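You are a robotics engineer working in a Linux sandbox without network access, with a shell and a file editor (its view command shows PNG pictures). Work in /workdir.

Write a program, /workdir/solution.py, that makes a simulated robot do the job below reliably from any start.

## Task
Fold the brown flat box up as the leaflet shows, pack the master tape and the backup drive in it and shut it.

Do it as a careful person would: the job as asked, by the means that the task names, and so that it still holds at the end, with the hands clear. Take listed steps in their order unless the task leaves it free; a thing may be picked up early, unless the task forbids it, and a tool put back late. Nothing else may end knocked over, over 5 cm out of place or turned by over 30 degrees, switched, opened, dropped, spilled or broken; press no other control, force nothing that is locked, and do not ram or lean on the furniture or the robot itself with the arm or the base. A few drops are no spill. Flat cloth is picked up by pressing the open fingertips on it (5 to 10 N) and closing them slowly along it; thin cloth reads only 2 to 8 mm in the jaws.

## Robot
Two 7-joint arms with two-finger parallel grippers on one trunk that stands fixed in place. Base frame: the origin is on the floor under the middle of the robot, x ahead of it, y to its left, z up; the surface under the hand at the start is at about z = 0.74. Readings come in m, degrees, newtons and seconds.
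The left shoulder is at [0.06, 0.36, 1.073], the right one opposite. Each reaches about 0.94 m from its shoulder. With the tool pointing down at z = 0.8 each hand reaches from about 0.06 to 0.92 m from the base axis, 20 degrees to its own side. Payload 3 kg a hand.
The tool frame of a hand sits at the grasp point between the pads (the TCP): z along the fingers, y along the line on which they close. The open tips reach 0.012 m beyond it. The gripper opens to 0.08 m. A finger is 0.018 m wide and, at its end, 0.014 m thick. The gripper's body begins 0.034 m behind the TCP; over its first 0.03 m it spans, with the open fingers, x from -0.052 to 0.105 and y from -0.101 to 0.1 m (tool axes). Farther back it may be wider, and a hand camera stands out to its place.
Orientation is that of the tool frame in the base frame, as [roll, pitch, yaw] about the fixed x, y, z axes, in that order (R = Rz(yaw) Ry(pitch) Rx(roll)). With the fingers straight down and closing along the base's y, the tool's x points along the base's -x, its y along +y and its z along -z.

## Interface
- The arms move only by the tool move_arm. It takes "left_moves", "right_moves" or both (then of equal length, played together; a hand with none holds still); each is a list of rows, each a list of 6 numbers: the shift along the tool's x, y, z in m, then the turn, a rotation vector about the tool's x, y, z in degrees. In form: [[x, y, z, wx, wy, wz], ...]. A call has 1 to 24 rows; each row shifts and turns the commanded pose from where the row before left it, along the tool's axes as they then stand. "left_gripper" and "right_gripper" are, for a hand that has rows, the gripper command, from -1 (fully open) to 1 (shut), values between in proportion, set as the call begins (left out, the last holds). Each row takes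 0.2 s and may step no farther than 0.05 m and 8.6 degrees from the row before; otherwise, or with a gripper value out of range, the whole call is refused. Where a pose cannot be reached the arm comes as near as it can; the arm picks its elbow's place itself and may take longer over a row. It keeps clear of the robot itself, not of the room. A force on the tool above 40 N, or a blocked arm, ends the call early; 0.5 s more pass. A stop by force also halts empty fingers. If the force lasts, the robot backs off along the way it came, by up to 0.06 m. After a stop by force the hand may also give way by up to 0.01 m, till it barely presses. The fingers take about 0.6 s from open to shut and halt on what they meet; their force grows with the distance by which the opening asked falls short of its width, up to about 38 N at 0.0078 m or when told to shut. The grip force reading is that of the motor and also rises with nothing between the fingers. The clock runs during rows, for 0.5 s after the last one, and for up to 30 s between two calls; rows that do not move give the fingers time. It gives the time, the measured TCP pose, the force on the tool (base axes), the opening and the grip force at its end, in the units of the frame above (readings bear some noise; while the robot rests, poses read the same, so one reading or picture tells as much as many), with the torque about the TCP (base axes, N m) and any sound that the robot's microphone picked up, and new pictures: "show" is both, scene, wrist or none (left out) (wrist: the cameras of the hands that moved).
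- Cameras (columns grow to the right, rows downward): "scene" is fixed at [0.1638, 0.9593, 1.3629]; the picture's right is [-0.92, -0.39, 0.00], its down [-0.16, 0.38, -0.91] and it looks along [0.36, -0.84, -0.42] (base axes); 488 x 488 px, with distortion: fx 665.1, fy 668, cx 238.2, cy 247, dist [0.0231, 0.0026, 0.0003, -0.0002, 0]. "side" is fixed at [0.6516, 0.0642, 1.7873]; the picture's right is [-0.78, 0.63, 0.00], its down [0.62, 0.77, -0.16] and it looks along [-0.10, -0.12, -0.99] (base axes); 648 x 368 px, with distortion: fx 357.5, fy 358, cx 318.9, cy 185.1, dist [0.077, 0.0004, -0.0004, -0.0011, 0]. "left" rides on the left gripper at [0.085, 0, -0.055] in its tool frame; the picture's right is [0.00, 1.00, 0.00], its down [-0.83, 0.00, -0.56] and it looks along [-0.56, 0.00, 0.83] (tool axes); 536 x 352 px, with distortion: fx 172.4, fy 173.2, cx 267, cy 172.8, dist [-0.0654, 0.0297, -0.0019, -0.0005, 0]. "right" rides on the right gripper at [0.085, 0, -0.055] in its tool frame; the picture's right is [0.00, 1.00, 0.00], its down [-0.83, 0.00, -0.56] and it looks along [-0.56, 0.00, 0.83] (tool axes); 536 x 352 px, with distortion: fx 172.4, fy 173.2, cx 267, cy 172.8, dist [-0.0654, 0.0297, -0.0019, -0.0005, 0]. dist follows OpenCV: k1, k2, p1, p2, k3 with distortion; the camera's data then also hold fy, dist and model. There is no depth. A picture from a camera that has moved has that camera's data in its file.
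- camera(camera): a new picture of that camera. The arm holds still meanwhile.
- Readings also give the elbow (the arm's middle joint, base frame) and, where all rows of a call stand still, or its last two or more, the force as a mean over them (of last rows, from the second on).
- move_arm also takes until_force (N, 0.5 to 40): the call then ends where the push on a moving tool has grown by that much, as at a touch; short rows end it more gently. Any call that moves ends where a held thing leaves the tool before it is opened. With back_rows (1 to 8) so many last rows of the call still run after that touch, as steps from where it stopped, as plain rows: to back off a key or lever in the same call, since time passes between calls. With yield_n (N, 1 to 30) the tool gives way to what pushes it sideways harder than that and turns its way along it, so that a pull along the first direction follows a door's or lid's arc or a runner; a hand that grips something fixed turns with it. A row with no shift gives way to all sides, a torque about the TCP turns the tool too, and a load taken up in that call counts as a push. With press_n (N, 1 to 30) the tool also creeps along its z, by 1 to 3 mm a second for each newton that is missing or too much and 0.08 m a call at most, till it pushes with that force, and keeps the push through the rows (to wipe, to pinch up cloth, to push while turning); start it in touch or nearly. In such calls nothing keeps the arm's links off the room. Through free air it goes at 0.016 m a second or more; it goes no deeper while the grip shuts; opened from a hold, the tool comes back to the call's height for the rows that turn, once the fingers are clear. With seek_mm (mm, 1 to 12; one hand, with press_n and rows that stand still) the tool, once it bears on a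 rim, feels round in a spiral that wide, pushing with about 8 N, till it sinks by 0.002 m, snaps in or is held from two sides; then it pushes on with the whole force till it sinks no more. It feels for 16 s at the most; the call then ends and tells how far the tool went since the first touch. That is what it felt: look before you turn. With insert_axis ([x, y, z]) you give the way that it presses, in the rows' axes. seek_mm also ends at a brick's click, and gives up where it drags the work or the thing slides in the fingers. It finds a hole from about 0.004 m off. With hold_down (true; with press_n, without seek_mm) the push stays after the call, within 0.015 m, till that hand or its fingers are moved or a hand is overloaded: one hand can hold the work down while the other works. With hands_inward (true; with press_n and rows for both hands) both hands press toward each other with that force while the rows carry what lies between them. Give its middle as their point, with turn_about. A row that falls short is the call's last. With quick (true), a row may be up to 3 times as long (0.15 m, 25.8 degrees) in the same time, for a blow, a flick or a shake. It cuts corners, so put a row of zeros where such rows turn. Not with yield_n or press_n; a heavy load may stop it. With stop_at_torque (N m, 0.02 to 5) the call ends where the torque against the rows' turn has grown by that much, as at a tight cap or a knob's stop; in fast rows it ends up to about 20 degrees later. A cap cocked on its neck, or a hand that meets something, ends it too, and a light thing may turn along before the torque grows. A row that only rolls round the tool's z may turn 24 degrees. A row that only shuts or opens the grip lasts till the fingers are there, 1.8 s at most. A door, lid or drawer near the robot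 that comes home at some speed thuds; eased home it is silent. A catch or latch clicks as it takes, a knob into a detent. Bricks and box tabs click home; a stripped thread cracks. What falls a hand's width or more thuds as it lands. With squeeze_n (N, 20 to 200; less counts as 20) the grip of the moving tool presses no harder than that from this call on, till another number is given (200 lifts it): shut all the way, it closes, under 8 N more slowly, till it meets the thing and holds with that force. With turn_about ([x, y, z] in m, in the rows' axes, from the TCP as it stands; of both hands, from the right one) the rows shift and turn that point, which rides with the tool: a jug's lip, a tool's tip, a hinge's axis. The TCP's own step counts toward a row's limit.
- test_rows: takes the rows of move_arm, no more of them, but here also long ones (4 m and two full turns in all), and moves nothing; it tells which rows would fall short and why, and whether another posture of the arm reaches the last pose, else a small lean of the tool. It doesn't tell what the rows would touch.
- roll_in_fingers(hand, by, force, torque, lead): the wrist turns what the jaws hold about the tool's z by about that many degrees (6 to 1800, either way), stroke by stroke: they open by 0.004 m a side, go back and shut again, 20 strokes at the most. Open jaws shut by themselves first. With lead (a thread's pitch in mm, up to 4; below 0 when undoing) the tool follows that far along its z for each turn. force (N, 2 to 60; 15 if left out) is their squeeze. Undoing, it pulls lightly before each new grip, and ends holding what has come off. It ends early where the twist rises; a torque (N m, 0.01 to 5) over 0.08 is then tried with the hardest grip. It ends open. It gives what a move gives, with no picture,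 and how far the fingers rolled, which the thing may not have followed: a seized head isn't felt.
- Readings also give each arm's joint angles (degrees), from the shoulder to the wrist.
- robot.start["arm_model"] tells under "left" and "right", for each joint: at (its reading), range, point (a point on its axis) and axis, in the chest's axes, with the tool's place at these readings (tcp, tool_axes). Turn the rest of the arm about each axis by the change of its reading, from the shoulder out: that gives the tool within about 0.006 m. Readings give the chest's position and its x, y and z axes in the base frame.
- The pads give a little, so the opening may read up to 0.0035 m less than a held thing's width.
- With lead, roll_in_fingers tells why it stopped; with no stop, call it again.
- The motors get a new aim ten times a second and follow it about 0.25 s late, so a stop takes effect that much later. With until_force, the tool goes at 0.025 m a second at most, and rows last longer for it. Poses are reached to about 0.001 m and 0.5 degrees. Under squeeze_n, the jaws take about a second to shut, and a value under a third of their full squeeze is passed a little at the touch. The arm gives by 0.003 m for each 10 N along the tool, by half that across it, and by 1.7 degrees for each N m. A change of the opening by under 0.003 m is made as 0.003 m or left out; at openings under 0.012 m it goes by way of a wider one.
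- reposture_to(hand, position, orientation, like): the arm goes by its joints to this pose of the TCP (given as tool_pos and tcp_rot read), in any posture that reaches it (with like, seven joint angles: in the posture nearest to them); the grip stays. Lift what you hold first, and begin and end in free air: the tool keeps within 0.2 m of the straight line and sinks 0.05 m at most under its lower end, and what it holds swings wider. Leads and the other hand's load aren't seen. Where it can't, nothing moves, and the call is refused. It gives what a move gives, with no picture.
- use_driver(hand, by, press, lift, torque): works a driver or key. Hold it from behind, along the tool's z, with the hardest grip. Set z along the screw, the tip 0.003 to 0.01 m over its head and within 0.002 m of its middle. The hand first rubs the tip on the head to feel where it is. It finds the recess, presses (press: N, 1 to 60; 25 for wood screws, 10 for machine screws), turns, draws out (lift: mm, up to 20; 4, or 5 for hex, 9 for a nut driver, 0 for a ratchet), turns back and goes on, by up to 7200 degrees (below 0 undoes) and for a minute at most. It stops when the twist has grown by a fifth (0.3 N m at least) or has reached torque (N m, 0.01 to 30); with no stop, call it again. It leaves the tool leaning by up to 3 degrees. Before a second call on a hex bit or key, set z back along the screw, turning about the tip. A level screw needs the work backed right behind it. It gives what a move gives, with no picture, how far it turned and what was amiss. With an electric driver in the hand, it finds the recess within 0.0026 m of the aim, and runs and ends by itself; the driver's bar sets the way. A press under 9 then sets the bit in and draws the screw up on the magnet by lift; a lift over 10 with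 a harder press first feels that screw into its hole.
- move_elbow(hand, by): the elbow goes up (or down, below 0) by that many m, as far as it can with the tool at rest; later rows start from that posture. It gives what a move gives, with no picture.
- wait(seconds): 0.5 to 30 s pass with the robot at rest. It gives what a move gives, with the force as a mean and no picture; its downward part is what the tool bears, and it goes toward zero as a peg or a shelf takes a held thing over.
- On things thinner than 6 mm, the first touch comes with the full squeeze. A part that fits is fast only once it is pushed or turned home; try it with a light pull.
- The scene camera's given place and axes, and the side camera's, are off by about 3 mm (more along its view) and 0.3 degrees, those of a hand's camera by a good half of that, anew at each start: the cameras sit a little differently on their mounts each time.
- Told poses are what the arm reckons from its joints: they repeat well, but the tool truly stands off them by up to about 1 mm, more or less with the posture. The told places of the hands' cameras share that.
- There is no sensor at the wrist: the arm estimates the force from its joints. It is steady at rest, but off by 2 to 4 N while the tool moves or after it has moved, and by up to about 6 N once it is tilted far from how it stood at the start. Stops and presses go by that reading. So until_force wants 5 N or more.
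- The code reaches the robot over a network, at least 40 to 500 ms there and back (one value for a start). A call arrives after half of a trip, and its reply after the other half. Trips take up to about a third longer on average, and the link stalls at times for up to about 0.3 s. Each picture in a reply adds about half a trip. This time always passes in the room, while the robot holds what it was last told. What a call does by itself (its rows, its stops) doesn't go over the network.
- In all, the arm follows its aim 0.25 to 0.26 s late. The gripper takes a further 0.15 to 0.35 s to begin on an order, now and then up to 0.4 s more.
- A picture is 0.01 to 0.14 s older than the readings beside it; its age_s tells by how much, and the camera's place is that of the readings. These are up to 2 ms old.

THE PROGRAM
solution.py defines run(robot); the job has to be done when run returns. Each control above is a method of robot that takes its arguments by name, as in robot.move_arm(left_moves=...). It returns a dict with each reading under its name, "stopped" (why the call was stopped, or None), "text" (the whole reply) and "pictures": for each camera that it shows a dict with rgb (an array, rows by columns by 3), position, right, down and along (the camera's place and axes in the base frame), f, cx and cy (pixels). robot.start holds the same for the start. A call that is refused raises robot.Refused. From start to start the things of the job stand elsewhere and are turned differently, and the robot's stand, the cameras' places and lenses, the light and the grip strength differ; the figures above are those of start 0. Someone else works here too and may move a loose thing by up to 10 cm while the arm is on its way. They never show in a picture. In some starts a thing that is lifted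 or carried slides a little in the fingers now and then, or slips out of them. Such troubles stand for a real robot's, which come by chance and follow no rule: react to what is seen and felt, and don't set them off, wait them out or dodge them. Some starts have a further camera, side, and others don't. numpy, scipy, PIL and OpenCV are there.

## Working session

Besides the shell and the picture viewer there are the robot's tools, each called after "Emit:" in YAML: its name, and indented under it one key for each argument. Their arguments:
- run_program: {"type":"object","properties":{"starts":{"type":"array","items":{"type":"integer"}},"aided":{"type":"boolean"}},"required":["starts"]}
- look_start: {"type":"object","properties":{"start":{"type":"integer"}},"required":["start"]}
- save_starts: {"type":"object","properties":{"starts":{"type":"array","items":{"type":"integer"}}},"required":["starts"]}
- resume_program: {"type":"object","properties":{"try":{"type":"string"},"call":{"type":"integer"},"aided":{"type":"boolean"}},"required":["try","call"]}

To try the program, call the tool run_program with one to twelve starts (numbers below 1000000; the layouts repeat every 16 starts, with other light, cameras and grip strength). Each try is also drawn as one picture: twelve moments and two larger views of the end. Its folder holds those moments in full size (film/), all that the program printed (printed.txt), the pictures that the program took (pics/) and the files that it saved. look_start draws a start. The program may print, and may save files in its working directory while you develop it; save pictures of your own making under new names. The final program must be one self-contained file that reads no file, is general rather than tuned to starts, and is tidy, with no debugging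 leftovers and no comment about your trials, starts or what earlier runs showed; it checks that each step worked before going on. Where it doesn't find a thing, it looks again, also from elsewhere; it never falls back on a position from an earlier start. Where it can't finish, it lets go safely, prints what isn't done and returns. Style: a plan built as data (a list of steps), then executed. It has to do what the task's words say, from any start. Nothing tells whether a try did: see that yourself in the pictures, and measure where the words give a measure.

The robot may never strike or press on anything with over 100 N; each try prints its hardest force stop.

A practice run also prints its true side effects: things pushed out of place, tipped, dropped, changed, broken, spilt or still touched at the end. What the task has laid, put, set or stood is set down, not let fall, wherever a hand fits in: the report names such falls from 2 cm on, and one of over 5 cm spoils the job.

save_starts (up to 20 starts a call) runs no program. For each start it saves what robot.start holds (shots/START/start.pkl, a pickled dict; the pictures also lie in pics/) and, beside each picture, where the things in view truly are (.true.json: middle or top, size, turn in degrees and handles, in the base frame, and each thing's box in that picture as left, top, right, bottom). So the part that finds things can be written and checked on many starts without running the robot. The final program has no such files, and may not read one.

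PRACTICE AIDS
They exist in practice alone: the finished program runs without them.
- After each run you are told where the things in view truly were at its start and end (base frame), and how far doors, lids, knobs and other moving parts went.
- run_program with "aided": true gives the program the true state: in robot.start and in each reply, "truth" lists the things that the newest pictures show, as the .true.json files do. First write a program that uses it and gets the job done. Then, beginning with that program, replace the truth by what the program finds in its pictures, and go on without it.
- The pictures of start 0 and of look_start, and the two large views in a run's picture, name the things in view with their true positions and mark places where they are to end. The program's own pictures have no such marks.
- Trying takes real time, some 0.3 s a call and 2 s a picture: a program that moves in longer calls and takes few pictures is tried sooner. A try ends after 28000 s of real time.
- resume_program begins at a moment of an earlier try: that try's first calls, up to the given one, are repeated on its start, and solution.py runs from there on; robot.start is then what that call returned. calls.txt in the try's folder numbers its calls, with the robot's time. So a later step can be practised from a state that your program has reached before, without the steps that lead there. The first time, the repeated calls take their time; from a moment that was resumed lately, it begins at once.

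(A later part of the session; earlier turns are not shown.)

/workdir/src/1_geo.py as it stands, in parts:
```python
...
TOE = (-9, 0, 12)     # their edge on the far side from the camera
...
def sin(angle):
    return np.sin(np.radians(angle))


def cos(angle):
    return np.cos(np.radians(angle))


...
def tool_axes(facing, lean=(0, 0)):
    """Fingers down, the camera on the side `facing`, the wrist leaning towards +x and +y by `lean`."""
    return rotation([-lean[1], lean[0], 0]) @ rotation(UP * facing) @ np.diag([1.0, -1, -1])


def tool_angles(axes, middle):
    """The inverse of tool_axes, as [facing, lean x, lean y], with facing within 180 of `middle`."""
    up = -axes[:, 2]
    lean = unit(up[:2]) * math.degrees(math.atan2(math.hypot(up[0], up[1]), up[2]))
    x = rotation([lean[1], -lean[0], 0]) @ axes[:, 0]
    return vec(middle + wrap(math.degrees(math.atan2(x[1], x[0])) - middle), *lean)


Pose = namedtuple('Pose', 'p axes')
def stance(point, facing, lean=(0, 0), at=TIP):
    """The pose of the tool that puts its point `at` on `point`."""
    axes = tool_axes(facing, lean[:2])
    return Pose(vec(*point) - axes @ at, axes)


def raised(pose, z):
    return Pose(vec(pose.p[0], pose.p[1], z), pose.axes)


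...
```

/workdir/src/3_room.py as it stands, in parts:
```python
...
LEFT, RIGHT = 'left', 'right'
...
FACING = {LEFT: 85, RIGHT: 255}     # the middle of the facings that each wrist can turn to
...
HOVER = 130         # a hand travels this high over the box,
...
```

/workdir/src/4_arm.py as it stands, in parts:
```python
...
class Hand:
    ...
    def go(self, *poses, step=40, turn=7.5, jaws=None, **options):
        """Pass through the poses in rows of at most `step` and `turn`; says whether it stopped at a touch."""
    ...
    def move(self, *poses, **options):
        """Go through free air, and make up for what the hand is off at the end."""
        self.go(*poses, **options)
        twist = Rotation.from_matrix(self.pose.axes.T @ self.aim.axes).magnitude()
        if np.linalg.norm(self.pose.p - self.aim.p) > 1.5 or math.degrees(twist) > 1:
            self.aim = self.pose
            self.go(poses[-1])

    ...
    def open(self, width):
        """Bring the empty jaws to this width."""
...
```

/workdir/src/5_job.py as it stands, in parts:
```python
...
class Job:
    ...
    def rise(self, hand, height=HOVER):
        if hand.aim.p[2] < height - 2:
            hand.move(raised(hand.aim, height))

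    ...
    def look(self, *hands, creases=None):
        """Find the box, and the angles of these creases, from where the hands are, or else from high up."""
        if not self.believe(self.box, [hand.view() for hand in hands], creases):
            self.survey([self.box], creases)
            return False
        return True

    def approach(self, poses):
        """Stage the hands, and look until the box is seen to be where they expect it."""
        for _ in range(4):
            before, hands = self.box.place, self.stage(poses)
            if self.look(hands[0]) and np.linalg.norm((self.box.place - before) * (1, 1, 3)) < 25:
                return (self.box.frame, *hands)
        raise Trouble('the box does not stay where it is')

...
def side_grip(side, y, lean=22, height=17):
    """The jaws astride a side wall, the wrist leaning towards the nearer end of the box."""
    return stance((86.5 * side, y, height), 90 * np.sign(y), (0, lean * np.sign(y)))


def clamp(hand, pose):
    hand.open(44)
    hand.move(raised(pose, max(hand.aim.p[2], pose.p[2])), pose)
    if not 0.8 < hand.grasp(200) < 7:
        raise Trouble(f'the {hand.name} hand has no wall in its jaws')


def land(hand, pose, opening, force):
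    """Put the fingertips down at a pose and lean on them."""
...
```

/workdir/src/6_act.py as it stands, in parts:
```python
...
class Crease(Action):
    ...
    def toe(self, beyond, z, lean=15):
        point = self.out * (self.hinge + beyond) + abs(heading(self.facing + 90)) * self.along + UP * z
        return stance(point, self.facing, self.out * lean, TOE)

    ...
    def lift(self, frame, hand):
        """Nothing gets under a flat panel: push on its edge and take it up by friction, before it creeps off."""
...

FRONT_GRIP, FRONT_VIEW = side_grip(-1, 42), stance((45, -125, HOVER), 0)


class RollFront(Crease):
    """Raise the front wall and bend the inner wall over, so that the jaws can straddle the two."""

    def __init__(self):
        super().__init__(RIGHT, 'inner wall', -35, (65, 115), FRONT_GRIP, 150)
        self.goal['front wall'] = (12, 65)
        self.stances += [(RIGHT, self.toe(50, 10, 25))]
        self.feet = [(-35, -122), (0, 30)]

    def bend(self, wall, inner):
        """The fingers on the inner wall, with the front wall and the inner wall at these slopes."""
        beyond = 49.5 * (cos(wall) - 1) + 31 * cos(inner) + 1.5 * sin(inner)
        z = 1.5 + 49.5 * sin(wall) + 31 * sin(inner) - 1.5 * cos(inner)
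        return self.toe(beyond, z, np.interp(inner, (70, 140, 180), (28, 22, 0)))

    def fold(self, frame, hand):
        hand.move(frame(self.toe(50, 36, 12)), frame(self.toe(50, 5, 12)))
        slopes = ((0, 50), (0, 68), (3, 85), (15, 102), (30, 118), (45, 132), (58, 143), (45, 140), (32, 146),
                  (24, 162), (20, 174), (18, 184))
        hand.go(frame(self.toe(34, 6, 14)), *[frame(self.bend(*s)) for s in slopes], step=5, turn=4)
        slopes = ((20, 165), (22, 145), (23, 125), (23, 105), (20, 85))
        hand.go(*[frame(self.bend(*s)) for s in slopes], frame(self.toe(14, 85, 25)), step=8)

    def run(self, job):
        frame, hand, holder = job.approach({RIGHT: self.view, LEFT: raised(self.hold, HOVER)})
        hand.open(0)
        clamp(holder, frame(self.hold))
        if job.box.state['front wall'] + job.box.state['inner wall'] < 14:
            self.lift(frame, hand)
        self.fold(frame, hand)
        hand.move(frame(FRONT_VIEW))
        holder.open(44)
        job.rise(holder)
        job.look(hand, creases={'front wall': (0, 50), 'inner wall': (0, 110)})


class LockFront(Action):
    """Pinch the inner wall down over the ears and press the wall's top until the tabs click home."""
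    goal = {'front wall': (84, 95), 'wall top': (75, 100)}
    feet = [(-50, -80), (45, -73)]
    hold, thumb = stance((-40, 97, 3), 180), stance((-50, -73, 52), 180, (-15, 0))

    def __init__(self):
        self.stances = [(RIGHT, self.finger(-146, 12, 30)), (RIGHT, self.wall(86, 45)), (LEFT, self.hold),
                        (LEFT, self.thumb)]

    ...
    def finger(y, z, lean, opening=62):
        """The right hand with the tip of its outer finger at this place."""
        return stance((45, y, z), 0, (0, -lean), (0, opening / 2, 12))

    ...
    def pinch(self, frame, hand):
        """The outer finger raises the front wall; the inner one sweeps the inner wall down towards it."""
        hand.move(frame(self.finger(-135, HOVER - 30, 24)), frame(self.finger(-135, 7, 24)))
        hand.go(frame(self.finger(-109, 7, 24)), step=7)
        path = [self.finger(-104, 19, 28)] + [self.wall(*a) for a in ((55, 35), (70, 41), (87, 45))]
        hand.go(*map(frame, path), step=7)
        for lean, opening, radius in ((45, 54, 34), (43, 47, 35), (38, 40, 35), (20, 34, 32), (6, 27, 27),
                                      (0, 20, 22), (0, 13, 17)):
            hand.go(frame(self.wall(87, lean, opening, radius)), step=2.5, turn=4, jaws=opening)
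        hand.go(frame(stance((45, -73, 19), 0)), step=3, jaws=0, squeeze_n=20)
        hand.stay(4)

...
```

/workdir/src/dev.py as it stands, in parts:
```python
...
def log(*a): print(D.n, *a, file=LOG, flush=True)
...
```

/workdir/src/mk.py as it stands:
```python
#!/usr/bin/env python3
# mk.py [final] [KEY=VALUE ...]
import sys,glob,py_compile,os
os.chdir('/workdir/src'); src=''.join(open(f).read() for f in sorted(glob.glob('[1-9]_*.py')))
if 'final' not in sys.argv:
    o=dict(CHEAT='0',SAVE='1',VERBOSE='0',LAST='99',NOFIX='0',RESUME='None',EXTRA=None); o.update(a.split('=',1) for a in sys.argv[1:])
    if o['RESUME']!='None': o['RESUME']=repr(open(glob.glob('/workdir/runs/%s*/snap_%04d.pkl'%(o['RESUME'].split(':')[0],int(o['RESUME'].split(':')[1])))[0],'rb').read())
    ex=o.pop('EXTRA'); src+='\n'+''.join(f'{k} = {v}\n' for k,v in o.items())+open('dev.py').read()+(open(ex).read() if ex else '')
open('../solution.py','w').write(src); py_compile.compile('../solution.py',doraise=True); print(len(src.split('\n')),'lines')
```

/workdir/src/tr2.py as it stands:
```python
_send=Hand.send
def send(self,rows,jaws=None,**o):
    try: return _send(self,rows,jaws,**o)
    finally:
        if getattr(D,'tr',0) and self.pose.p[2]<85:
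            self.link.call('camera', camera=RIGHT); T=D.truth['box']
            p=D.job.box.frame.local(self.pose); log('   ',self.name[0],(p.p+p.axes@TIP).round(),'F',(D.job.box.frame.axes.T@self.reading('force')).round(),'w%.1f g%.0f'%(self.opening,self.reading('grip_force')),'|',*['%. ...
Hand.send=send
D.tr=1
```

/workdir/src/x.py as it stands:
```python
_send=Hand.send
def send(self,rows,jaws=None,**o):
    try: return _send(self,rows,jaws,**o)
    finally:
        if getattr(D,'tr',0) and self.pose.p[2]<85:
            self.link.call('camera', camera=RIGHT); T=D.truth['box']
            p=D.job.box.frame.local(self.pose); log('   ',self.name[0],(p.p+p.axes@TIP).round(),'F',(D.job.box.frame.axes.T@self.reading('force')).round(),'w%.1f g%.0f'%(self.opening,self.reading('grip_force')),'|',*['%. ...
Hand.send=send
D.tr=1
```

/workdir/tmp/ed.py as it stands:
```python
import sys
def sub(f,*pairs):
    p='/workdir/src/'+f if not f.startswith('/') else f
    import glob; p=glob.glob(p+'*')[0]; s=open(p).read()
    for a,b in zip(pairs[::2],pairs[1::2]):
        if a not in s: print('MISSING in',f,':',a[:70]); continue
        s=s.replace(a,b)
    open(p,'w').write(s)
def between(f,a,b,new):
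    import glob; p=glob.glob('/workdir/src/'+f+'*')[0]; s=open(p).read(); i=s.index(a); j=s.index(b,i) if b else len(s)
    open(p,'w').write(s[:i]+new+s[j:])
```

```bash
cd /workdir/tmp; cat > e6.py <<'EOF'
from ed import *
between('6_','class RollFront','class LockFront','''class RollFront(Crease):
    """Bend the inner wall over and raise the front wall half way, so that the jaws can straddle the two."""

    def __init__(self):
        super().__init__(RIGHT, 'inner wall', -35, None, side_grip(-1, 42), 150)
        self.goal = {'front wall': (30, 70), 'wall top': (55, 120)}
        self.stances += [(RIGHT, self.toe(50, 10, 25)), (RIGHT, FRONT_VIEW)]
        self.feet = [(-35, -122), (0, 30)]

    def bend(self, wall, inner):
        """The fingers on the inner wall, with the front wall and the inner wall at these slopes."""
        beyond = 49.5 * (cos(wall) - 1) + 31 * cos(inner) + 1.5 * sin(inner)
        z = 1.5 + 49.5 * sin(wall) + 31 * sin(inner) - 1.5 * cos(inner)
        return self.toe(beyond, z, np.interp(inner, (70, 140, 180), (28, 22, 0)))

    def wall(self, angle):
        return self.toe(34 * cos(angle) + 1.5 * sin(angle) - 49.5, 1.5 + 34 * sin(angle) - 1.5 * cos(angle), 22)

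    def fold(self, frame, hand):
        hand.move(frame(self.toe(50, 36, 12)), frame(self.toe(50, 5, 12)))
        slopes = ((0, 50), (0, 68), (3, 85), (15, 102), (30, 118), (45, 132), (58, 143), (45, 140), (32, 146),
                  (24, 162), (20, 174), (18, 186))
        hand.go(frame(self.toe(34, 6, 14)), *[frame(self.bend(*s)) for s in slopes], step=7, turn=5)
        slopes = ((20, 165), (22, 145), (23, 125), (23, 105), (20, 85), (18, 65))
        hand.go(*[frame(self.bend(*s)) for s in slopes], step=10)
        hand.move(frame(self.toe(18, 30, 22)), frame(self.toe(10, 7.5, 20)))
        path = [self.toe(-16, 7.5, 20), self.toe(-21, 19, 22)] + [self.wall(a) for a in (55, 70, 88, 65, 45)]
        hand.go(*map(frame, path + [self.toe(0, 35, 22), self.toe(5, 90, 15)]), step=7)

    def run(self, job):
        frame, hand, holder = job.approach({RIGHT: self.view, LEFT: raised(self.hold, HOVER)})
        hand.open(0)
        clamp(holder, frame(self.hold))
        if job.box.state['front wall'] + job.box.state['wall top'] < 14:
            self.lift(frame, hand)
        self.fold(frame, hand)
        hand.move(frame(FRONT_VIEW))
        holder.open(44)
        job.rise(holder)
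        job.box.state['inner wall'] = 10
        job.look(hand, creases={'front wall': (0, 50), 'wall top': (0, 110)})


''')
sub('6_','FRONT_GRIP, FRONT_VIEW = side_grip(-1, 42), stance','FRONT_VIEW = stance',
"""        hand.move(frame(self.finger(-135, HOVER - 30, 24)), frame(self.finger(-135, 7, 24)))
        hand.go(frame(self.finger(-109, 7, 24)), step=7)
        path = [self.finger(-104, 19, 28)] + [self.wall(*a) for a in ((55, 35), (70, 41), (87, 45))]
""","""        hand.move(frame(self.finger(-130, HOVER - 30, 36)), frame(self.finger(-130, 15, 36)))
        path = [self.finger(-103, 16, 36)] + [self.wall(*a) for a in ((55, 38), (70, 41), (87, 45))]
""","self.finger(-146, 12, 30)","self.finger(-130, 15, 36)")
EOF
python3 e6.py; cd ../src; sed -i "s/self.pose.p\[2\]<85/self.pose.p[2]<85 and self.name[0]=='r'/" tr2.py; cp tr2.py x.py;  ./mk.py RESUME=075:205 EXTRA=x.py LAST=14 NOFIX=1
```

```text
Traceback (most recent call last):
  File "/workdir/src/./mk.py", line 7, in <module>
    if o['RESUME']!='None': o['RESUME']=repr(open(glob.glob('/workdir/runs/%s*/snap_%04d.pkl'%(o['RESUME'].split(':')[0],int(o['RESUME'].split(':')[1])))[0],'rb').read())
                                                  ~~~~~~~~~~~~~~~~~~~~~~~~~~~~~~~~~~~~~~~~~~~~~~~~~~~~~~~~~~~~~~~~~~~~~~~~~~~~~~~~~~~~~~~~~~~~~~~~~~~~~~~^^^
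IndexError: list index out of range
```

Emit:
resume_program:
  try: "075_start7"
  call: 205
  aided: true

```text
start 7: the program ran to its end; ended at 446 s after 34 calls; force stops 0; side effects: none; picture: runs/080_start7/film.png
truly, at the start (base frame, m): brown flat box middle [0.533, -0.047, 0.741], turned -93.0 degrees; master tape middle [0.555, 0.146, 0.748], turned -15.0 degrees; brown flat box inside top [0.535, -0.047, 0.743], turned -93.0 degrees; backup drive middle [0.78, 0.147, 0.749], turned -132.0 degrees; brown flat box right back ear middle [0.624, -0.16, 0.741], turned to 0.0 degrees (shut 90.0, open 0.0); brown flat box right lid wing middle [0.721, -0.156, 0.741], turned to 0.0 degrees (shut 90.0, open 0.0); brown flat box right side middle [0.527, -0.155, 0.741], turned to 0.0 degrees (shut 90.0, open 0.0); brown flat box back wall middle [0.631, -0.052, 0.741], turned to -0.0 degrees (shut 90.0, open 0.0); brown flat box lid middle [0.724, -0.058, 0.741], turned to 0.0 degrees (shut 90.0, open 0.0); purple strip knob middle [0.508, 0.328, 0.749], turned -110.0 degrees; brown strip knob middle [0.568, 0.276, 0.749], turned -80.0 degrees; brown flat box right front ear middle [0.426, -0.149, 0.741], turned to -0.0 degrees (shut 90.0, open 0.0); orange fader cap middle [0.568, 0.328, 0.748], turned -105.0 degrees; brown strip knob middle [0.508, 0.38, 0.749], turned -125.0 degrees; brown flat box lid flap middle [0.812, -0.063, 0.741], turned to 0.0 degrees (shut 90.0, open 0.0); red key cap middle [0.568, 0.38, 0.747], turned -78.0 degrees
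truly, at the end (base frame, m): brown flat box middle [0.495, -0.031, 0.741], turned -92.0 degrees; master tape middle [0.49, 0.231, 0.748], turned 90.0 degrees; brown flat box inside top [0.497, -0.031, 0.743], turned -92.0 degrees; backup drive middle [0.779, 0.238, 0.749], turned -90.0 degrees; brown flat box right front ear middle [0.415, -0.088, 0.763], turned to 81.0 degrees (shut 90.0, open 0.0); brown flat box right side middle [0.492, -0.118, 0.763], turned to 89.3 degrees (shut 90.0, open 0.0); brown flat box left front ear middle [0.42, 0.036, 0.767], turned to 81.3 degrees (shut 90.0, open 0.0); purple strip knob middle [0.508, 0.328, 0.749], turned -110.0 degrees; brown flat box left side middle [0.499, 0.059, 0.763], turned to 80.2 degrees (shut 90.0, open 0.0); brown flat box inner wall middle [0.348, -0.025, 0.742], turned to -0.0 degrees (shut 90.0, open 0.0); brown flat box wall top middle [0.372, -0.026, 0.742], turned to -0.0 degrees (shut 90.0, open 0.0); brown strip knob middle [0.508, 0.38, 0.749], turned -125.0 degrees; brown flat box front wall middle [0.397, -0.027, 0.742], turned to 0.1 degrees (shut 90.0, open 0.0); brown strip knob middle [0.568, 0.276, 0.749], turned -80.0 degrees; brown flat box right back ear middle [0.569, -0.097, 0.763], turned to 82.7 degrees (shut 90.0, open 0.0); orange fader cap middle [0.568, 0.328, 0.748], turned -105.0 degrees
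truly, parts that move: brown flat box right back ear turns from 90 (shut) to 0 (open) degrees: 0 at the start, -40.3 to 162.7 on the way, 82.7 at the end; brown flat box right lid wing turns from 90 (shut) to 0 (open) degrees: 0 at the start, 0 to 0 on the way, 0 at the end; brown flat box right side turns from 90 (shut) to 0 (open) degrees: 0 at the start, 0 to 90.3 on the way, 89.3 at the end; brown flat box back wall turns from 90 (shut) to 0 (open) degrees: -0 at the start, -0.1 to 0.1 on the way, 0 at the end; brown flat box lid turns from 90 (shut) to 0 (open) degrees: 0 at the start, -0.1 to 0.1 on the way, 0 at the end; brown flat box right front ear turns from 90 (shut) to 0 (open) degrees: -0 at the start, -40.2 to 159.7 on the way, 81 at the end; brown flat box lid flap turns from 90 (shut) to 0 (open) degrees: 0 at the start, 0 to 0 on the way, 0 at the end; brown flat box left side turns from 90 (shut) to 0 (open) degrees: 87.7 at the start, 80.2 to 90.1 on the way, 80.2 at the end
  the box does not stay where it is
```

```bash
cd /workdir; ./L | head -70
```

```text
== runs/080_start7
239 ## lock the inner wall in its slots [385s]
241 see box 1 [496 -28 -94] q0.53 err [0.9 2.9 -1.6] FW 37/0 IW 107/-0 
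245 see box 1 [493 -28 -93] q0.45 err [-2.2 3.1 -0.6] FW 37/0 IW 107/-0 
251 see box 2 [494 -22 -94] q0.50 err [-1 8.8 -2.1] FW 37/0 IW 107/-0 
256 see box 1 [492 -29 -92] q0.46 err [-2.9 2.3 -0.2] FW 37/0 IW 107/-0 
262 see box 2 [494 -22 -94] q0.51 err [-1.3 8.7 -2.1] FW 37/0 IW 107/-0 
267 see box 1 [492 -29 -92] q0.46 err [-2.6 2.1 -0.4] FW 37/0 IW 107/-0 
273 see box 2 [494 -22 -94] q0.51 err [-1.4 8.6 -2.2] FW 37/0 IW 107/-0 
273 ## the box does not stay where it is [446s]
273 halt
273 real 157s
```

```bash
cd /workdir/src; ls ../runs/075_start7/snap*; ./mk.py RESUME=075:218 EXTRA=x.py LAST=14 NOFIX=1
```

```text
../runs/075_start7/snap_0118.pkl
../runs/075_start7/snap_0150.pkl
../runs/075_start7/snap_0168.pkl
../runs/075_start7/snap_0188.pkl
../runs/075_start7/snap_0218.pkl
../runs/075_start7/snap_0239.pkl
1617 lines
```

Emit:
resume_program:
  try: "075_start7"
  call: 218
  aided: true

```text
start 7: the program ran to its end; ended at 870 s after 407 calls; force stops 0; side effects: none; picture: runs/081_start7/film.png
truly, at the start (base frame, m): brown flat box middle [0.533, -0.047, 0.741], turned -93.0 degrees; master tape middle [0.555, 0.146, 0.748], turned -15.0 degrees; brown flat box inside top [0.535, -0.047, 0.743], turned -93.0 degrees; backup drive middle [0.78, 0.147, 0.749], turned -132.0 degrees; brown flat box right back ear middle [0.624, -0.16, 0.741], turned to 0.0 degrees (shut 90.0, open 0.0); brown flat box right lid wing middle [0.721, -0.156, 0.741], turned to 0.0 degrees (shut 90.0, open 0.0); brown flat box right side middle [0.527, -0.155, 0.741], turned to 0.0 degrees (shut 90.0, open 0.0); brown flat box back wall middle [0.631, -0.052, 0.741], turned to -0.0 degrees (shut 90.0, open 0.0); brown flat box lid middle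 [0.724, -0.058, 0.741], turned to 0.0 degrees (shut 90.0, open 0.0); purple strip knob middle [0.508, 0.328, 0.749], turned -110.0 degrees; brown strip knob middle [0.568, 0.276, 0.749], turned -80.0 degrees; brown flat box right front ear middle [0.426, -0.149, 0.741], turned to -0.0 degrees (shut 90.0, open 0.0); orange fader cap middle [0.568, 0.328, 0.748], turned -105.0 degrees; brown strip knob middle [0.508, 0.38, 0.749], turned -125.0 degrees; brown flat box lid flap middle [0.812, -0.063, 0.741], turned to 0.0 degrees (shut 90.0, open 0.0); red key cap middle [0.568, 0.38, 0.747], turned -78.0 degrees
truly, at the end (base frame, m): brown flat box middle [0.593, -0.043, 0.741], turned -89.0 degrees; master tape middle [0.49, 0.231, 0.748], turned 90.0 degrees; brown flat box inside top [0.594, -0.043, 0.743], turned -89.0 degrees; backup drive middle [0.779, 0.238, 0.749], turned -90.0 degrees; brown flat box inner wall middle [0.512, -0.045, 0.789], turned to 35.0 degrees (shut 90.0, open 0.0); brown flat box wall top middle [0.491, -0.045, 0.778], turned to 71.4 degrees (shut 90.0, open 0.0); brown flat box right front ear middle [0.519, -0.104, 0.764], turned to 86.2 degrees (shut 90.0, open 0.0); brown flat box left side middle [0.591, 0.044, 0.763], turned to 88.1 degrees (shut 90.0, open 0.0); brown flat box front wall middle [0.502, -0.045, 0.758], turned to 51.1 degrees (shut 90.0, open 0.0); brown flat box left front ear middle [0.516, 0.016, 0.764], turned to 85.6 degrees (shut 90.0, open 0.0); brown flat box left back ear middle [0.668, 0.021, 0.764], turned to 80.9 degrees (shut 90.0, open 0.0); brown flat box right side middle [0.594, -0.13, 0.763], turned to 88.8 degrees (shut 90.0, open 0.0); brown strip knob middle [0.568, 0.276, 0.749], turned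 -80.0 degrees; yellow key cap middle [0.628, 0.276, 0.747], turned -78.0 degrees; brown flat box back wall middle [0.691, -0.041, 0.742], turned to 0.1 degrees (shut 90.0, open 0.0); brown flat box right back ear middle [0.67, -0.105, 0.763], turned to 81.8 degrees (shut 90.0, open 0.0)
truly, parts that move: brown flat box right back ear turns from 90 (shut) to 0 (open) degrees: 0 at the start, 0 to 82.7 on the way, 81.8 at the end; brown flat box right lid wing turns from 90 (shut) to 0 (open) degrees: 0 at the start, 0 to 0.2 on the way, 0.2 at the end; brown flat box right side turns from 90 (shut) to 0 (open) degrees: 0 at the start, 0 to 90.1 on the way, 88.8 at the end; brown flat box back wall turns from 90 (shut) to 0 (open) degrees: -0 at the start, -0.9 to 0.7 on the way, 0.1 at the end; brown flat box lid turns from 90 (shut) to 0 (open) degrees: 0 at the start, -0.2 to 0.1 on the way, -0 at the end; brown flat box right front ear turns from 90 (shut) to 0 (open) degrees: -0 at the start, -0 to 91.4 on the way, 86.2 at the end; brown flat box lid flap turns from 90 (shut) to 0 (open) degrees: 0 at the start, 0 to 0 on the way, 0 at the end; brown flat box left back ear turns from 90 (shut) to 0 (open) degrees: 81.8 at the start, 80.9 to 81.8 on the way, 80.9 at the end
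```

```bash
cd /workdir; ./L | head -70
```

```text
== runs/081_start7
218 ## raise the front wall [410s]
222 see box 1 [574 -31 -90] q0.79 err [0.2 2.6 -0.1] 
229 r [-35 -184 1] F [-1 -1 3] w0.0 g26 | 0 -0 -0 81 81 |575 -33 -90
231 r [-35 -175 -0] F [3 -16 11] w0.0 g25 | 1 -0 -0 81 81 |580 -31 -89
233 r [-35 -162 30] F [0 -16 7] w0.0 g26 | 1 20 19 81 81 |583 -30 -89
235 r [-35 -184 36] F [-0 -2 1] w0.0 g25 | 0 5 4 81 81 |575 -33 -90
237 r [-34 -184 3] F [1 -2 3] w0.0 g26 | 0 5 4 81 81 |575 -33 -90
239 r [-35 -100 51] F [-3 -4 6] w0.0 g26 | 37 76 16 86 82 |578 -33 -89
241 r [-35 -101 17] F [-1 -1 9] w0.0 g26 | 0 139 16 92 91 |576 -33 -89
243 r [-35 -145 41] F [-0 -2 2] w0.0 g26 | 18 71 7 82 82 |575 -33 -90
245 r [-34 -145 5] F [-0 -0 2] w0.0 g25 | 18 71 7 82 82 |575 -33 -90
247 r [-34 -136 57] F [-1 -3 -0] w0.0 g26 | 37 71 7 86 82 |575 -33 -90
252 see box 1 [573 -32 -89] q0.83 err [-2.5 0.9 0.6] FW 37/36 WT 105/71 
252 -> raise the front wall OK
252 ## lock the inner wall in its slots [462s]
254 see box 1 [573 -32 -89] q0.82 err [-2.3 0.7 0.6] WT 105/71 
264 r [46 -105 34] F [-1 -2 1] w62.3 g0 | 32 71 7 82 81 |576 -34 -90
266 r [45 -59 57] F [-2 -6 3] w62.6 g1 | 79 71 7 88 88 |577 -35 -90
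268 r [45 -62 55] F [0 -3 1] w53.9 g1 | 79 70 7 88 88 |577 -35 -90
270 r [45 -64 53] F [-2 -4 1] w47.3 g1 | 79 70 7 88 88 |577 -35 -90
272 r [46 -65 49] F [-1 -5 -0] w40.9 g2 | 79 70 7 88 88 |577 -35 -90
274 r [45 -65 40] F [-0 -3 0] w33.9 g1 | 80 91 9 89 89 |577 -35 -90
276 r [45 -66 36] F [2 -0 13] w26.9 g1 | 84 86 37 89 89 |577 -35 -90
278 r [46 -67 27] F [-1 4 8] w19.6 g2 | 88 98 57 90 90 |577 -35 -90
280 r [45 -67 26] F [-1 11 14] w16.4 g21 | 88 98 60 90 90 |577 -35 -90
282 r [45 -67 26] F [-2 11 14] w16.4 g22 | 88 98 60 90 90 |577 -35 -90
284 r [45 -67 26] F [-2 10 14] w16.4 g22 | 88 97 60 90 90 |576 -35 -90
294 r [46 -70 26] F [1 0 1] w16.4 g16 | 88 97 61 90 90 |574 -35 -90
297 r [46 -70 26] F [1 1 1] w16.4 g20 | 89 97 61 90 90 |574 -35 -90
299 r [46 -69 26] F [1 0 0] w16.4 g16 | 89 97 61 90 90 |574 -35 -90
301 r [46 -69 26] F [4 -0 1] w16.4 g20 | 89 97 61 90 90 |574 -35 -90
303 r [46 -69 26] F [3 2 1] w16.4 g17 | 89 97 61 90 90 |574 -36 -90
305 r [46 -69 26] F [4 -1 1] w16.4 g20 | 89 97 61 90 90 |574 -36 -90
307 r [46 -69 26] F [3 2 1] w16.4 g16 | 89 97 61 90 90 |574 -36 -90
309 r [46 -69 26] F [3 2 1] w16.4 g20 | 89 97 61 90 90 |574 -36 -90
311 r [46 -69 26] F [4 -1 1] w16.4 g17 | 89 97 61 90 90 |574 -36 -90
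313 r [46 -70 26] F [3 2 1] w16.4 g19 | 89 97 61 90 90 |574 -36 -90
315 r [46 -70 26] F [3 -1 1] w16.4 g16 | 89 97 61 90 90 |574 -36 -90
317 r [46 -70 26] F [3 -1 1] w16.4 g20 | 89 97 61 90 90 |574 -36 -90
319 r [46 -70 26] F [3 2 1] w16.4 g16 | 89 97 61 90 90 |574 -36 -90
322 r [45 -70 26] F [-1 -2 2] w30.4 g0 | 88 95 42 89 89 |571 -35 -90
325 see box 1 [577 -34 -90] q0.75 err [-3 1.2 0.4] FW 52/51 WT 88/71 IW 92/34 
325 -> lock the inner wall in its slots NOT OK
325 ## raise the front wall [531s]
329 see box 1 [564 -35 -90] q0.65 err [-16.2 -0.3 0 ] WT 35/71 IW 92/34 
336 r [-35 -185 4] F [-0 -1 0] w0.0 g24 | 51 71 34 87 86 |579 -36 -90
338 r [-35 -99 49] F [-1 -1 1] w0.0 g24 | 51 71 34 87 86 |580 -36 -90
340 r [-35 -102 15] F [-1 -2 1] w0.0 g24 | 51 71 34 87 86 |580 -36 -90
342 r [-35 -146 41] F [-3 -2 1] w0.0 g24 | 51 71 34 87 86 |580 -36 -90
344 r [-34 -145 5] F [-1 -2 0] w0.0 g24 | 51 71 34 87 86 |580 -37 -90
346 r [-35 -136 57] F [1 -2 -0] w0.0 g24 | 51 71 34 87 86 |580 -36 -90
351 see box 1 [577 -35 -90] q0.80 err [-3.2 0.7 0.4] FW 51/51 WT 90/71 IW 10/34 
351 -> raise the front wall OK
351 ## lock the inner wall in its slots [574s]
354 see box 1 [578 -35 -90] q0.80 err [-2.2 0.9 0.5] WT 90/71 IW 10/34 
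364 r [46 -105 34] F [0 -4 2] w62.3 g0 | 51 71 34 86 86 |580 -37 -90
366 r [45 -58 58] F [-1 -4 2] w62.3 g1 | 82 71 35 89 89 |581 -37 -90
368 r [46 -61 56] F [-0 -3 1] w54.6 g1 | 82 71 35 89 89 |581 -37 -90
370 r [45 -63 54] F [-0 -5 1] w46.9 g0 | 83 71 35 89 89 |581 -37 -90
372 r [46 -64 50] F [-1 -5 3] w39.9 g1 | 83 71 35 89 89 |581 -37 -90
374 r [46 -64 41] F [0 -3 2] w34.3 g1 | 81 71 35 88 89 |581 -37 -90
376 r [46 -65 32] F [-2 -1 5] w27.6 g1 | 86 85 46 89 89 |581 -37 -89
378 r [46 -68 26] F [0 2 5] w21.0 g2 | 88 98 58 90 90 |581 -37 -89
380 r [46 -68 25] F [-2 9 11] w16.8 g21 | 88 97 61 90 90 |581 -37 -90
382 r [46 -68 25] F [-3 11 11] w16.4 g22 | 88 97 61 90 90 |581 -37 -90
384 r [46 -68 25] F [-3 11 11] w16.4 g21 | 88 96 62 90 90 |581 -37 -90
395 r [45 -71 25] F [-1 1 0] w16.4 g21 | 88 96 62 90 90 |577 -37 -90
398 r [45 -71 25] F [-1 1 0] w16.4 g21 | 88 96 62 90 90 |578 -37 -90
400 r [45 -71 25] F [-0 1 0] w16.4 g21 | 88 96 62 90 90 |578 -37 -90
```

```bash
cd /workdir/src; cp tr2.py x.py; cat >> x.py <<'EOF'
def exp(job,plan):
    self=RollFront(); self.along=10; hold=LockFront.hold; L=self.depth
    frame, hand, holder = job.approach({RIGHT: self.view, LEFT: raised(hold, HOVER)})
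    hand.open(0); land(holder, frame(hold), 80, 27)
    R=L-8
    hand.move(frame(self.toe(L+7,30,0)),frame(self.toe(L+7,0.5,0)))
    hand.go(frame(self.toe(R,0.5,0)),frame(self.toe(R,-4,0)),step=6)
    E=lambda a,lean,R=R: frame(self.toe(R*cos(a)+1.5*sin(a),R*sin(a),lean))
    hand.go(E(18,0),E(36,0),E(54,-7))
    hand.go(E(68,-14),E(80,-21))
    hand.go(E(95,-21),E(110,-14))
    hand.go(E(125,-7),E(140,0),frame(self.toe(-36,22,0)),frame(self.toe(-38,10,0)),step=7)
    hand.go(frame(self.toe(-34,25,0)),E(110,10),E(85,10),frame(self.toe(25,55,10)),step=8)
    raise Halt
execute=exp
EOF
./mk.py RESUME=075:218 EXTRA=x.py SAVE=0
```

```text
1632 lines
```

Emit:
resume_program:
  try: "075_start7"
  call: 218
  aided: true

```text
start 7: the program ran to its end; ended at 435 s after 24 calls; force stops 0; side effects: masters box is still touched; masters box inner is still touched; masters box lid is still touched; picture: runs/082_start7/film.png
truly, at the start (base frame, m): brown flat box middle [0.533, -0.047, 0.741], turned -93.0 degrees; master tape middle [0.555, 0.146, 0.748], turned -15.0 degrees; brown flat box inside top [0.535, -0.047, 0.743], turned -93.0 degrees; backup drive middle [0.78, 0.147, 0.749], turned -132.0 degrees; brown flat box right back ear middle [0.624, -0.16, 0.741], turned to 0.0 degrees (shut 90.0, open 0.0); brown flat box right lid wing middle [0.721, -0.156, 0.741], turned to 0.0 degrees (shut 90.0, open 0.0); brown flat box right side middle [0.527, -0.155, 0.741], turned to 0.0 degrees (shut 90.0, open 0.0); brown flat box back wall middle [0.631, -0.052, 0.741], turned to -0.0 degrees (shut 90.0, open 0.0); brown flat box lid middle [0.724, -0.058, 0.741], turned to 0.0 degrees (shut 90.0, open 0.0); purple strip knob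 middle [0.508, 0.328, 0.749], turned -110.0 degrees; brown strip knob middle [0.568, 0.276, 0.749], turned -80.0 degrees; brown flat box right front ear middle [0.426, -0.149, 0.741], turned to -0.0 degrees (shut 90.0, open 0.0); orange fader cap middle [0.568, 0.328, 0.748], turned -105.0 degrees; brown strip knob middle [0.508, 0.38, 0.749], turned -125.0 degrees; brown flat box lid flap middle [0.812, -0.063, 0.741], turned to 0.0 degrees (shut 90.0, open 0.0); red key cap middle [0.568, 0.38, 0.747], turned -78.0 degrees
truly, at the end (base frame, m): brown flat box middle [0.58, -0.034, 0.741], turned -90.0 degrees; master tape middle [0.49, 0.231, 0.748], turned 90.0 degrees; brown flat box inside top [0.582, -0.034, 0.743], turned -90.0 degrees; backup drive middle [0.779, 0.238, 0.749], turned -90.0 degrees; brown flat box inner wall middle [0.446, -0.034, 0.761], turned to 62.1 degrees (shut 90.0, open 0.0); brown flat box left back ear middle [0.657, 0.032, 0.767], turned to 81.5 degrees (shut 90.0, open 0.0); brown flat box back wall middle [0.679, -0.035, 0.741], turned to 0.1 degrees (shut 90.0, open 0.0); brown flat box wall top middle [0.457, -0.034, 0.742], turned to 5.3 degrees (shut 90.0, open 0.0); brown flat box front wall middle [0.482, -0.034, 0.741], turned to -0.3 degrees (shut 90.0, open 0.0); brown flat box right front ear middle [0.503, -0.094, 0.764], turned to 81.0 degrees (shut 90.0, open 0.0); brown flat box lid middle [0.772, -0.035, 0.741], turned to -0.0 degrees (shut 90.0, open 0.0); brown flat box left front ear middle [0.503, 0.03, 0.767], turned to 81.0 degrees (shut 90.0, open 0.0); brown flat box right back ear middle [0.656, -0.097, 0.763], turned to 82.5 degrees (shut 90.0, open 0.0); brown flat box left lid wing middle [0.775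, 0.063, 0.742], turned to 0.2 degrees (shut 90.0, open 0.0); brown flat box left side middle [0.581, 0.056, 0.763], turned to 80.2 degrees (shut 90.0, open 0.0); brown flat box right side middle [0.58, -0.121, 0.763], turned to 88.9 degrees (shut 90.0, open 0.0)
truly, parts that move: brown flat box right back ear turns from 90 (shut) to 0 (open) degrees: 0 at the start, 0 to 82.5 on the way, 82.5 at the end; brown flat box right lid wing turns from 90 (shut) to 0 (open) degrees: 0 at the start, 0 to 0 on the way, 0 at the end; brown flat box right side turns from 90 (shut) to 0 (open) degrees: 0 at the start, 0 to 88.9 on the way, 88.9 at the end; brown flat box back wall turns from 90 (shut) to 0 (open) degrees: -0 at the start, -0 to 0.1 on the way, 0.1 at the end; brown flat box lid turns from 90 (shut) to 0 (open) degrees: 0 at the start, 0 to 0 on the way, -0 at the end; brown flat box right front ear turns from 90 (shut) to 0 (open) degrees: -0 at the start, -0 to 81 on the way, 81 at the end; brown flat box lid flap turns from 90 (shut) to 0 (open) degrees: 0 at the start, 0 to 0 on the way, 0 at the end; brown flat box left back ear turns from 90 (shut) to 0 (open) degrees: 81.5 at the start, 81.5 to 81.5 on the way, 81.5 at the end
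crash
```

```bash
cd /workdir; ./L | head -70
```

```text
== runs/082_start7
222 see box 1 [574 -32 -90] q0.79 err [0.2 2.5 -0.3] 
232 r [11 -184 2] F [-0 -2 0] w0.0 g26 | 0 -0 -0 81 81 |575 -35 -90
234 r [9 -183 1] F [-1 -3 0] w0.0 g26 | 0 -0 -0 81 81 |575 -35 -90
236 r [9 -173 -0] F [3 -17 14] w0.0 g26 | -0 -0 -0 81 81 |578 -35 -90
238 r [9 -161 29] F [5 -17 8] w0.0 g26 | -0 17 23 81 81 |580 -34 -90
240 r [9 -147 41] F [3 -15 20] w0.0 g26 | -0 6 58 81 81 |580 -34 -90
242 r [9 -145 42] F [4 -16 22] w0.0 g26 | -0 5 62 81 81 |580 -34 -90
242 Traceback (most recent call last):
 File "solution.py", line 1602, in run
 left = execute(job, plan[:LAST+1]); snapshot(job, LAST+1-len(left))
 File "solution.py", line 1627, in exp
 hand.go(E(95,-21),E(110,-14))
 ~~~~~~~^^^^^^^^^^^^^^^^^^^^^^
 File "solution.py", line 670, in go
 raise Trouble(f'the {self.name} hand fell short')
<run_path>.Trouble: the right hand fell short
242 real 19s
```

```bash
cd /workdir/src; cat > x.py <<'EOF'
def rows_to(hand,pose,n):
    rows,at=[],hand.aim
    a,b=(np.r_[q.p,tool_angles(q.axes,FACING[hand.name])] for q in (at,pose))
    for v in np.linspace(a,b,n+1)[1:]:
        to=Pose(v[:3],tool_axes(v[3],v[4:])); rows.append([float(x) for x in np.r_[at.axes.T@(to.p-at.p)/1000,Rotation.from_matrix(at.axes.T@to.axes).as_rotvec(degrees=True)]]); at=to
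    return rows
def probe(hand,frame,a,b,n=23):
    hand0=hand.aim; r1=rows_to(hand,frame(a),1); hand.aim=frame(a); r2=rows_to(hand,frame(b),n); hand.aim=hand0
    r=hand.link.robot.test_rows(**{hand.name+'_moves':r1+r2}); log(r['text'][:330].replace('\n',' / '))
def exp(job,plan):
    hold=LockFront.hold; self=RollFront()
    frame, hand, holder = job.approach({RIGHT: self.view, LEFT: raised(hold, HOVER)})
    holder.move(frame(raised(hold,10)))
    for x,lean in ((10,21),(10,0),(60,0)):
        log('toe x',x,'lean in',lean,'y=-180+5*(row-1)'); probe(hand,frame,stance((x,-180,40),-90,(0,lean),TOE),stance((x,-65,40),-90,(0,lean),TOE))
    log('facing 0, y=97, x=160-5*(row-1)'); probe(hand,frame,stance((160,97,10),0),stance((45,97,10),0))
    log('facing 0, y=-73, x=115-5*(row-1)'); probe(hand,frame,stance((115,-73,20),0),stance((0,-73,20),0))
    raise Halt
execute=exp
EOF
./mk.py RESUME=075:218 EXTRA=x.py SAVE=0
```

```text
1627 lines
```

Emit:
resume_program:
  try: "075_start7"
  call: 218

```text
start 7: the program ran to its end; ended at 421 s after 5 calls; force stops 1, the hardest at 40 N; side effects: masters box lid is still touched; picture: runs/083_start7/film.png
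truly, at the start (base frame, m): brown flat box middle [0.533, -0.047, 0.741], turned -93.0 degrees; master tape middle [0.555, 0.146, 0.748], turned -15.0 degrees; brown flat box inside top [0.535, -0.047, 0.743], turned -93.0 degrees; backup drive middle [0.78, 0.147, 0.749], turned -132.0 degrees; brown flat box right back ear middle [0.624, -0.16, 0.741], turned to 0.0 degrees (shut 90.0, open 0.0); brown flat box right lid wing middle [0.721, -0.156, 0.741], turned to 0.0 degrees (shut 90.0, open 0.0); brown flat box right side middle [0.527, -0.155, 0.741], turned to 0.0 degrees (shut 90.0, open 0.0); brown flat box back wall middle [0.631, -0.052, 0.741], turned to -0.0 degrees (shut 90.0, open 0.0); brown flat box lid middle [0.724, -0.058, 0.741], turned to 0.0 degrees (shut 90.0, open 0.0); purple strip knob middle [0.508, 0.328, 0.749], turned -110.0 degrees; brown strip knob middle [0.568, 0.276, 0.749], turned -80.0 degrees; brown flat box right front ear middle [0.426, -0.149, 0.741], turned to -0.0 degrees (shut 90.0, open 0.0); orange fader cap middle [0.568, 0.328, 0.748], turned -105.0 degrees; brown strip knob middle [0.508, 0.38, 0.749], turned -125.0 degrees; brown flat box lid flap middle [0.812, -0.063, 0.741], turned to 0.0 degrees (shut 90.0, open 0.0); red key cap middle [0.568, 0.38, 0.747], turned -78.0 degrees
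truly, at the end (base frame, m): brown flat box middle [0.574, -0.034, 0.742], turned -90.0 degrees; master tape middle [0.49, 0.231, 0.748], turned 90.0 degrees; brown flat box inside top [0.576, -0.034, 0.743], turned -90.0 degrees; backup drive middle [0.779, 0.238, 0.749], turned -90.0 degrees; brown flat box left back ear middle [0.652, 0.032, 0.767], turned to 81.5 degrees (shut 90.0, open 0.0); brown flat box back wall middle [0.673, -0.035, 0.742], turned to -0.2 degrees (shut 90.0, open 0.0); brown flat box lid middle [0.766, -0.035, 0.741], turned to 0.2 degrees (shut 90.0, open 0.0); brown flat box right back ear middle [0.65, -0.097, 0.763], turned to 82.5 degrees (shut 90.0, open 0.0); brown flat box left lid wing middle [0.769, 0.063, 0.742], turned to 0.8 degrees (shut 90.0, open 0.0); brown flat box left side middle [0.575, 0.056, 0.763], turned to 80.2 degrees (shut 90.0, open 0.0); brown flat box inner wall middle [0.427, -0.033, 0.742], turned to -0.0 degrees (shut 90.0, open 0.0); brown flat box wall top middle [0.451, -0.033, 0.742], turned to -0.0 degrees (shut 90.0, open 0.0); brown flat box left front ear middle [0.497, 0.031, 0.767], turned to 81.0 degrees (shut 90.0, open 0.0); brown flat box front wall middle [0.476, -0.033, 0.742], turned to 0.2 degrees (shut 90.0, open 0.0); brown flat box right side middle [0.574, -0.121, 0.763], turned to 88.9 degrees (shut 90.0, open 0.0); brown flat box right lid wing middle [0.768, -0.134, 0.742], turned to 0.1 degrees (shut 90.0, open 0.0)
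truly, parts that move: brown flat box right back ear turns from 90 (shut) to 0 (open) degrees: 0 at the start, 0 to 82.5 on the way, 82.5 at the end; brown flat box right lid wing turns from 90 (shut) to 0 (open) degrees: 0 at the start, 0 to 0.1 on the way, 0.1 at the end; brown flat box right side turns from 90 (shut) to 0 (open) degrees: 0 at the start, 0 to 88.9 on the way, 88.9 at the end; brown flat box back wall turns from 90 (shut) to 0 (open) degrees: -0 at the start, -0.2 to -0 on the way, -0.2 at the end; brown flat box lid turns from 90 (shut) to 0 (open) degrees: 0 at the start, 0 to 0.2 on the way, 0.2 at the end; brown flat box right front ear turns from 90 (shut) to 0 (open) degrees: -0 at the start, -0 to 81 on the way, 81 at the end; brown flat box lid flap turns from 90 (shut) to 0 (open) degrees: 0 at the start, 0 to 0 on the way, 0 at the end; brown flat box left back ear turns from 90 (shut) to 0 (open) degrees: 81.5 at the start, 81.5 to 81.5 on the way, 81.5 at the end
crash
```

```bash
cd /workdir; W=400 ./L | head -70
```

```text
== runs/083_start7
222 see box 1 [574 -31 -90] q0.79 
223 STOP stopped in row 4 (left hand): the force on the tool passed its l
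223 ]); snapshot(job, LAST+1-len(left))
 File "solution.py", line 1620, in exp
 holder.move(frame(raised(hold,10)))
 ~~~~~~~~~~~^^^^^^^^^^^^^^^^^^^^^^^^
 File "solution.py", line 675, in move
 self.go(*poses, **options)
 ~~~~~~~^^^^^^^^^^^^^^^^^^^
 File "solution.py", line 665, in go
 if self.send(rows[first:first + 24], jaws, **options):
 ~~~~~~~~~^^^^^^^^^^^^^^^^^^^^^^^^^^^^^^^^^^^^^^^^^
 File "solution.py", line 650, in send
 raise Trouble(f'the {self.name} hand {stopped}')
<run_path>.Trouble: the left hand stopped in row 4 (left hand): the force on the tool passed its limit at 40 N (the readings are from after the stop); the commanded pose is now the measured one
223 real 6s
```

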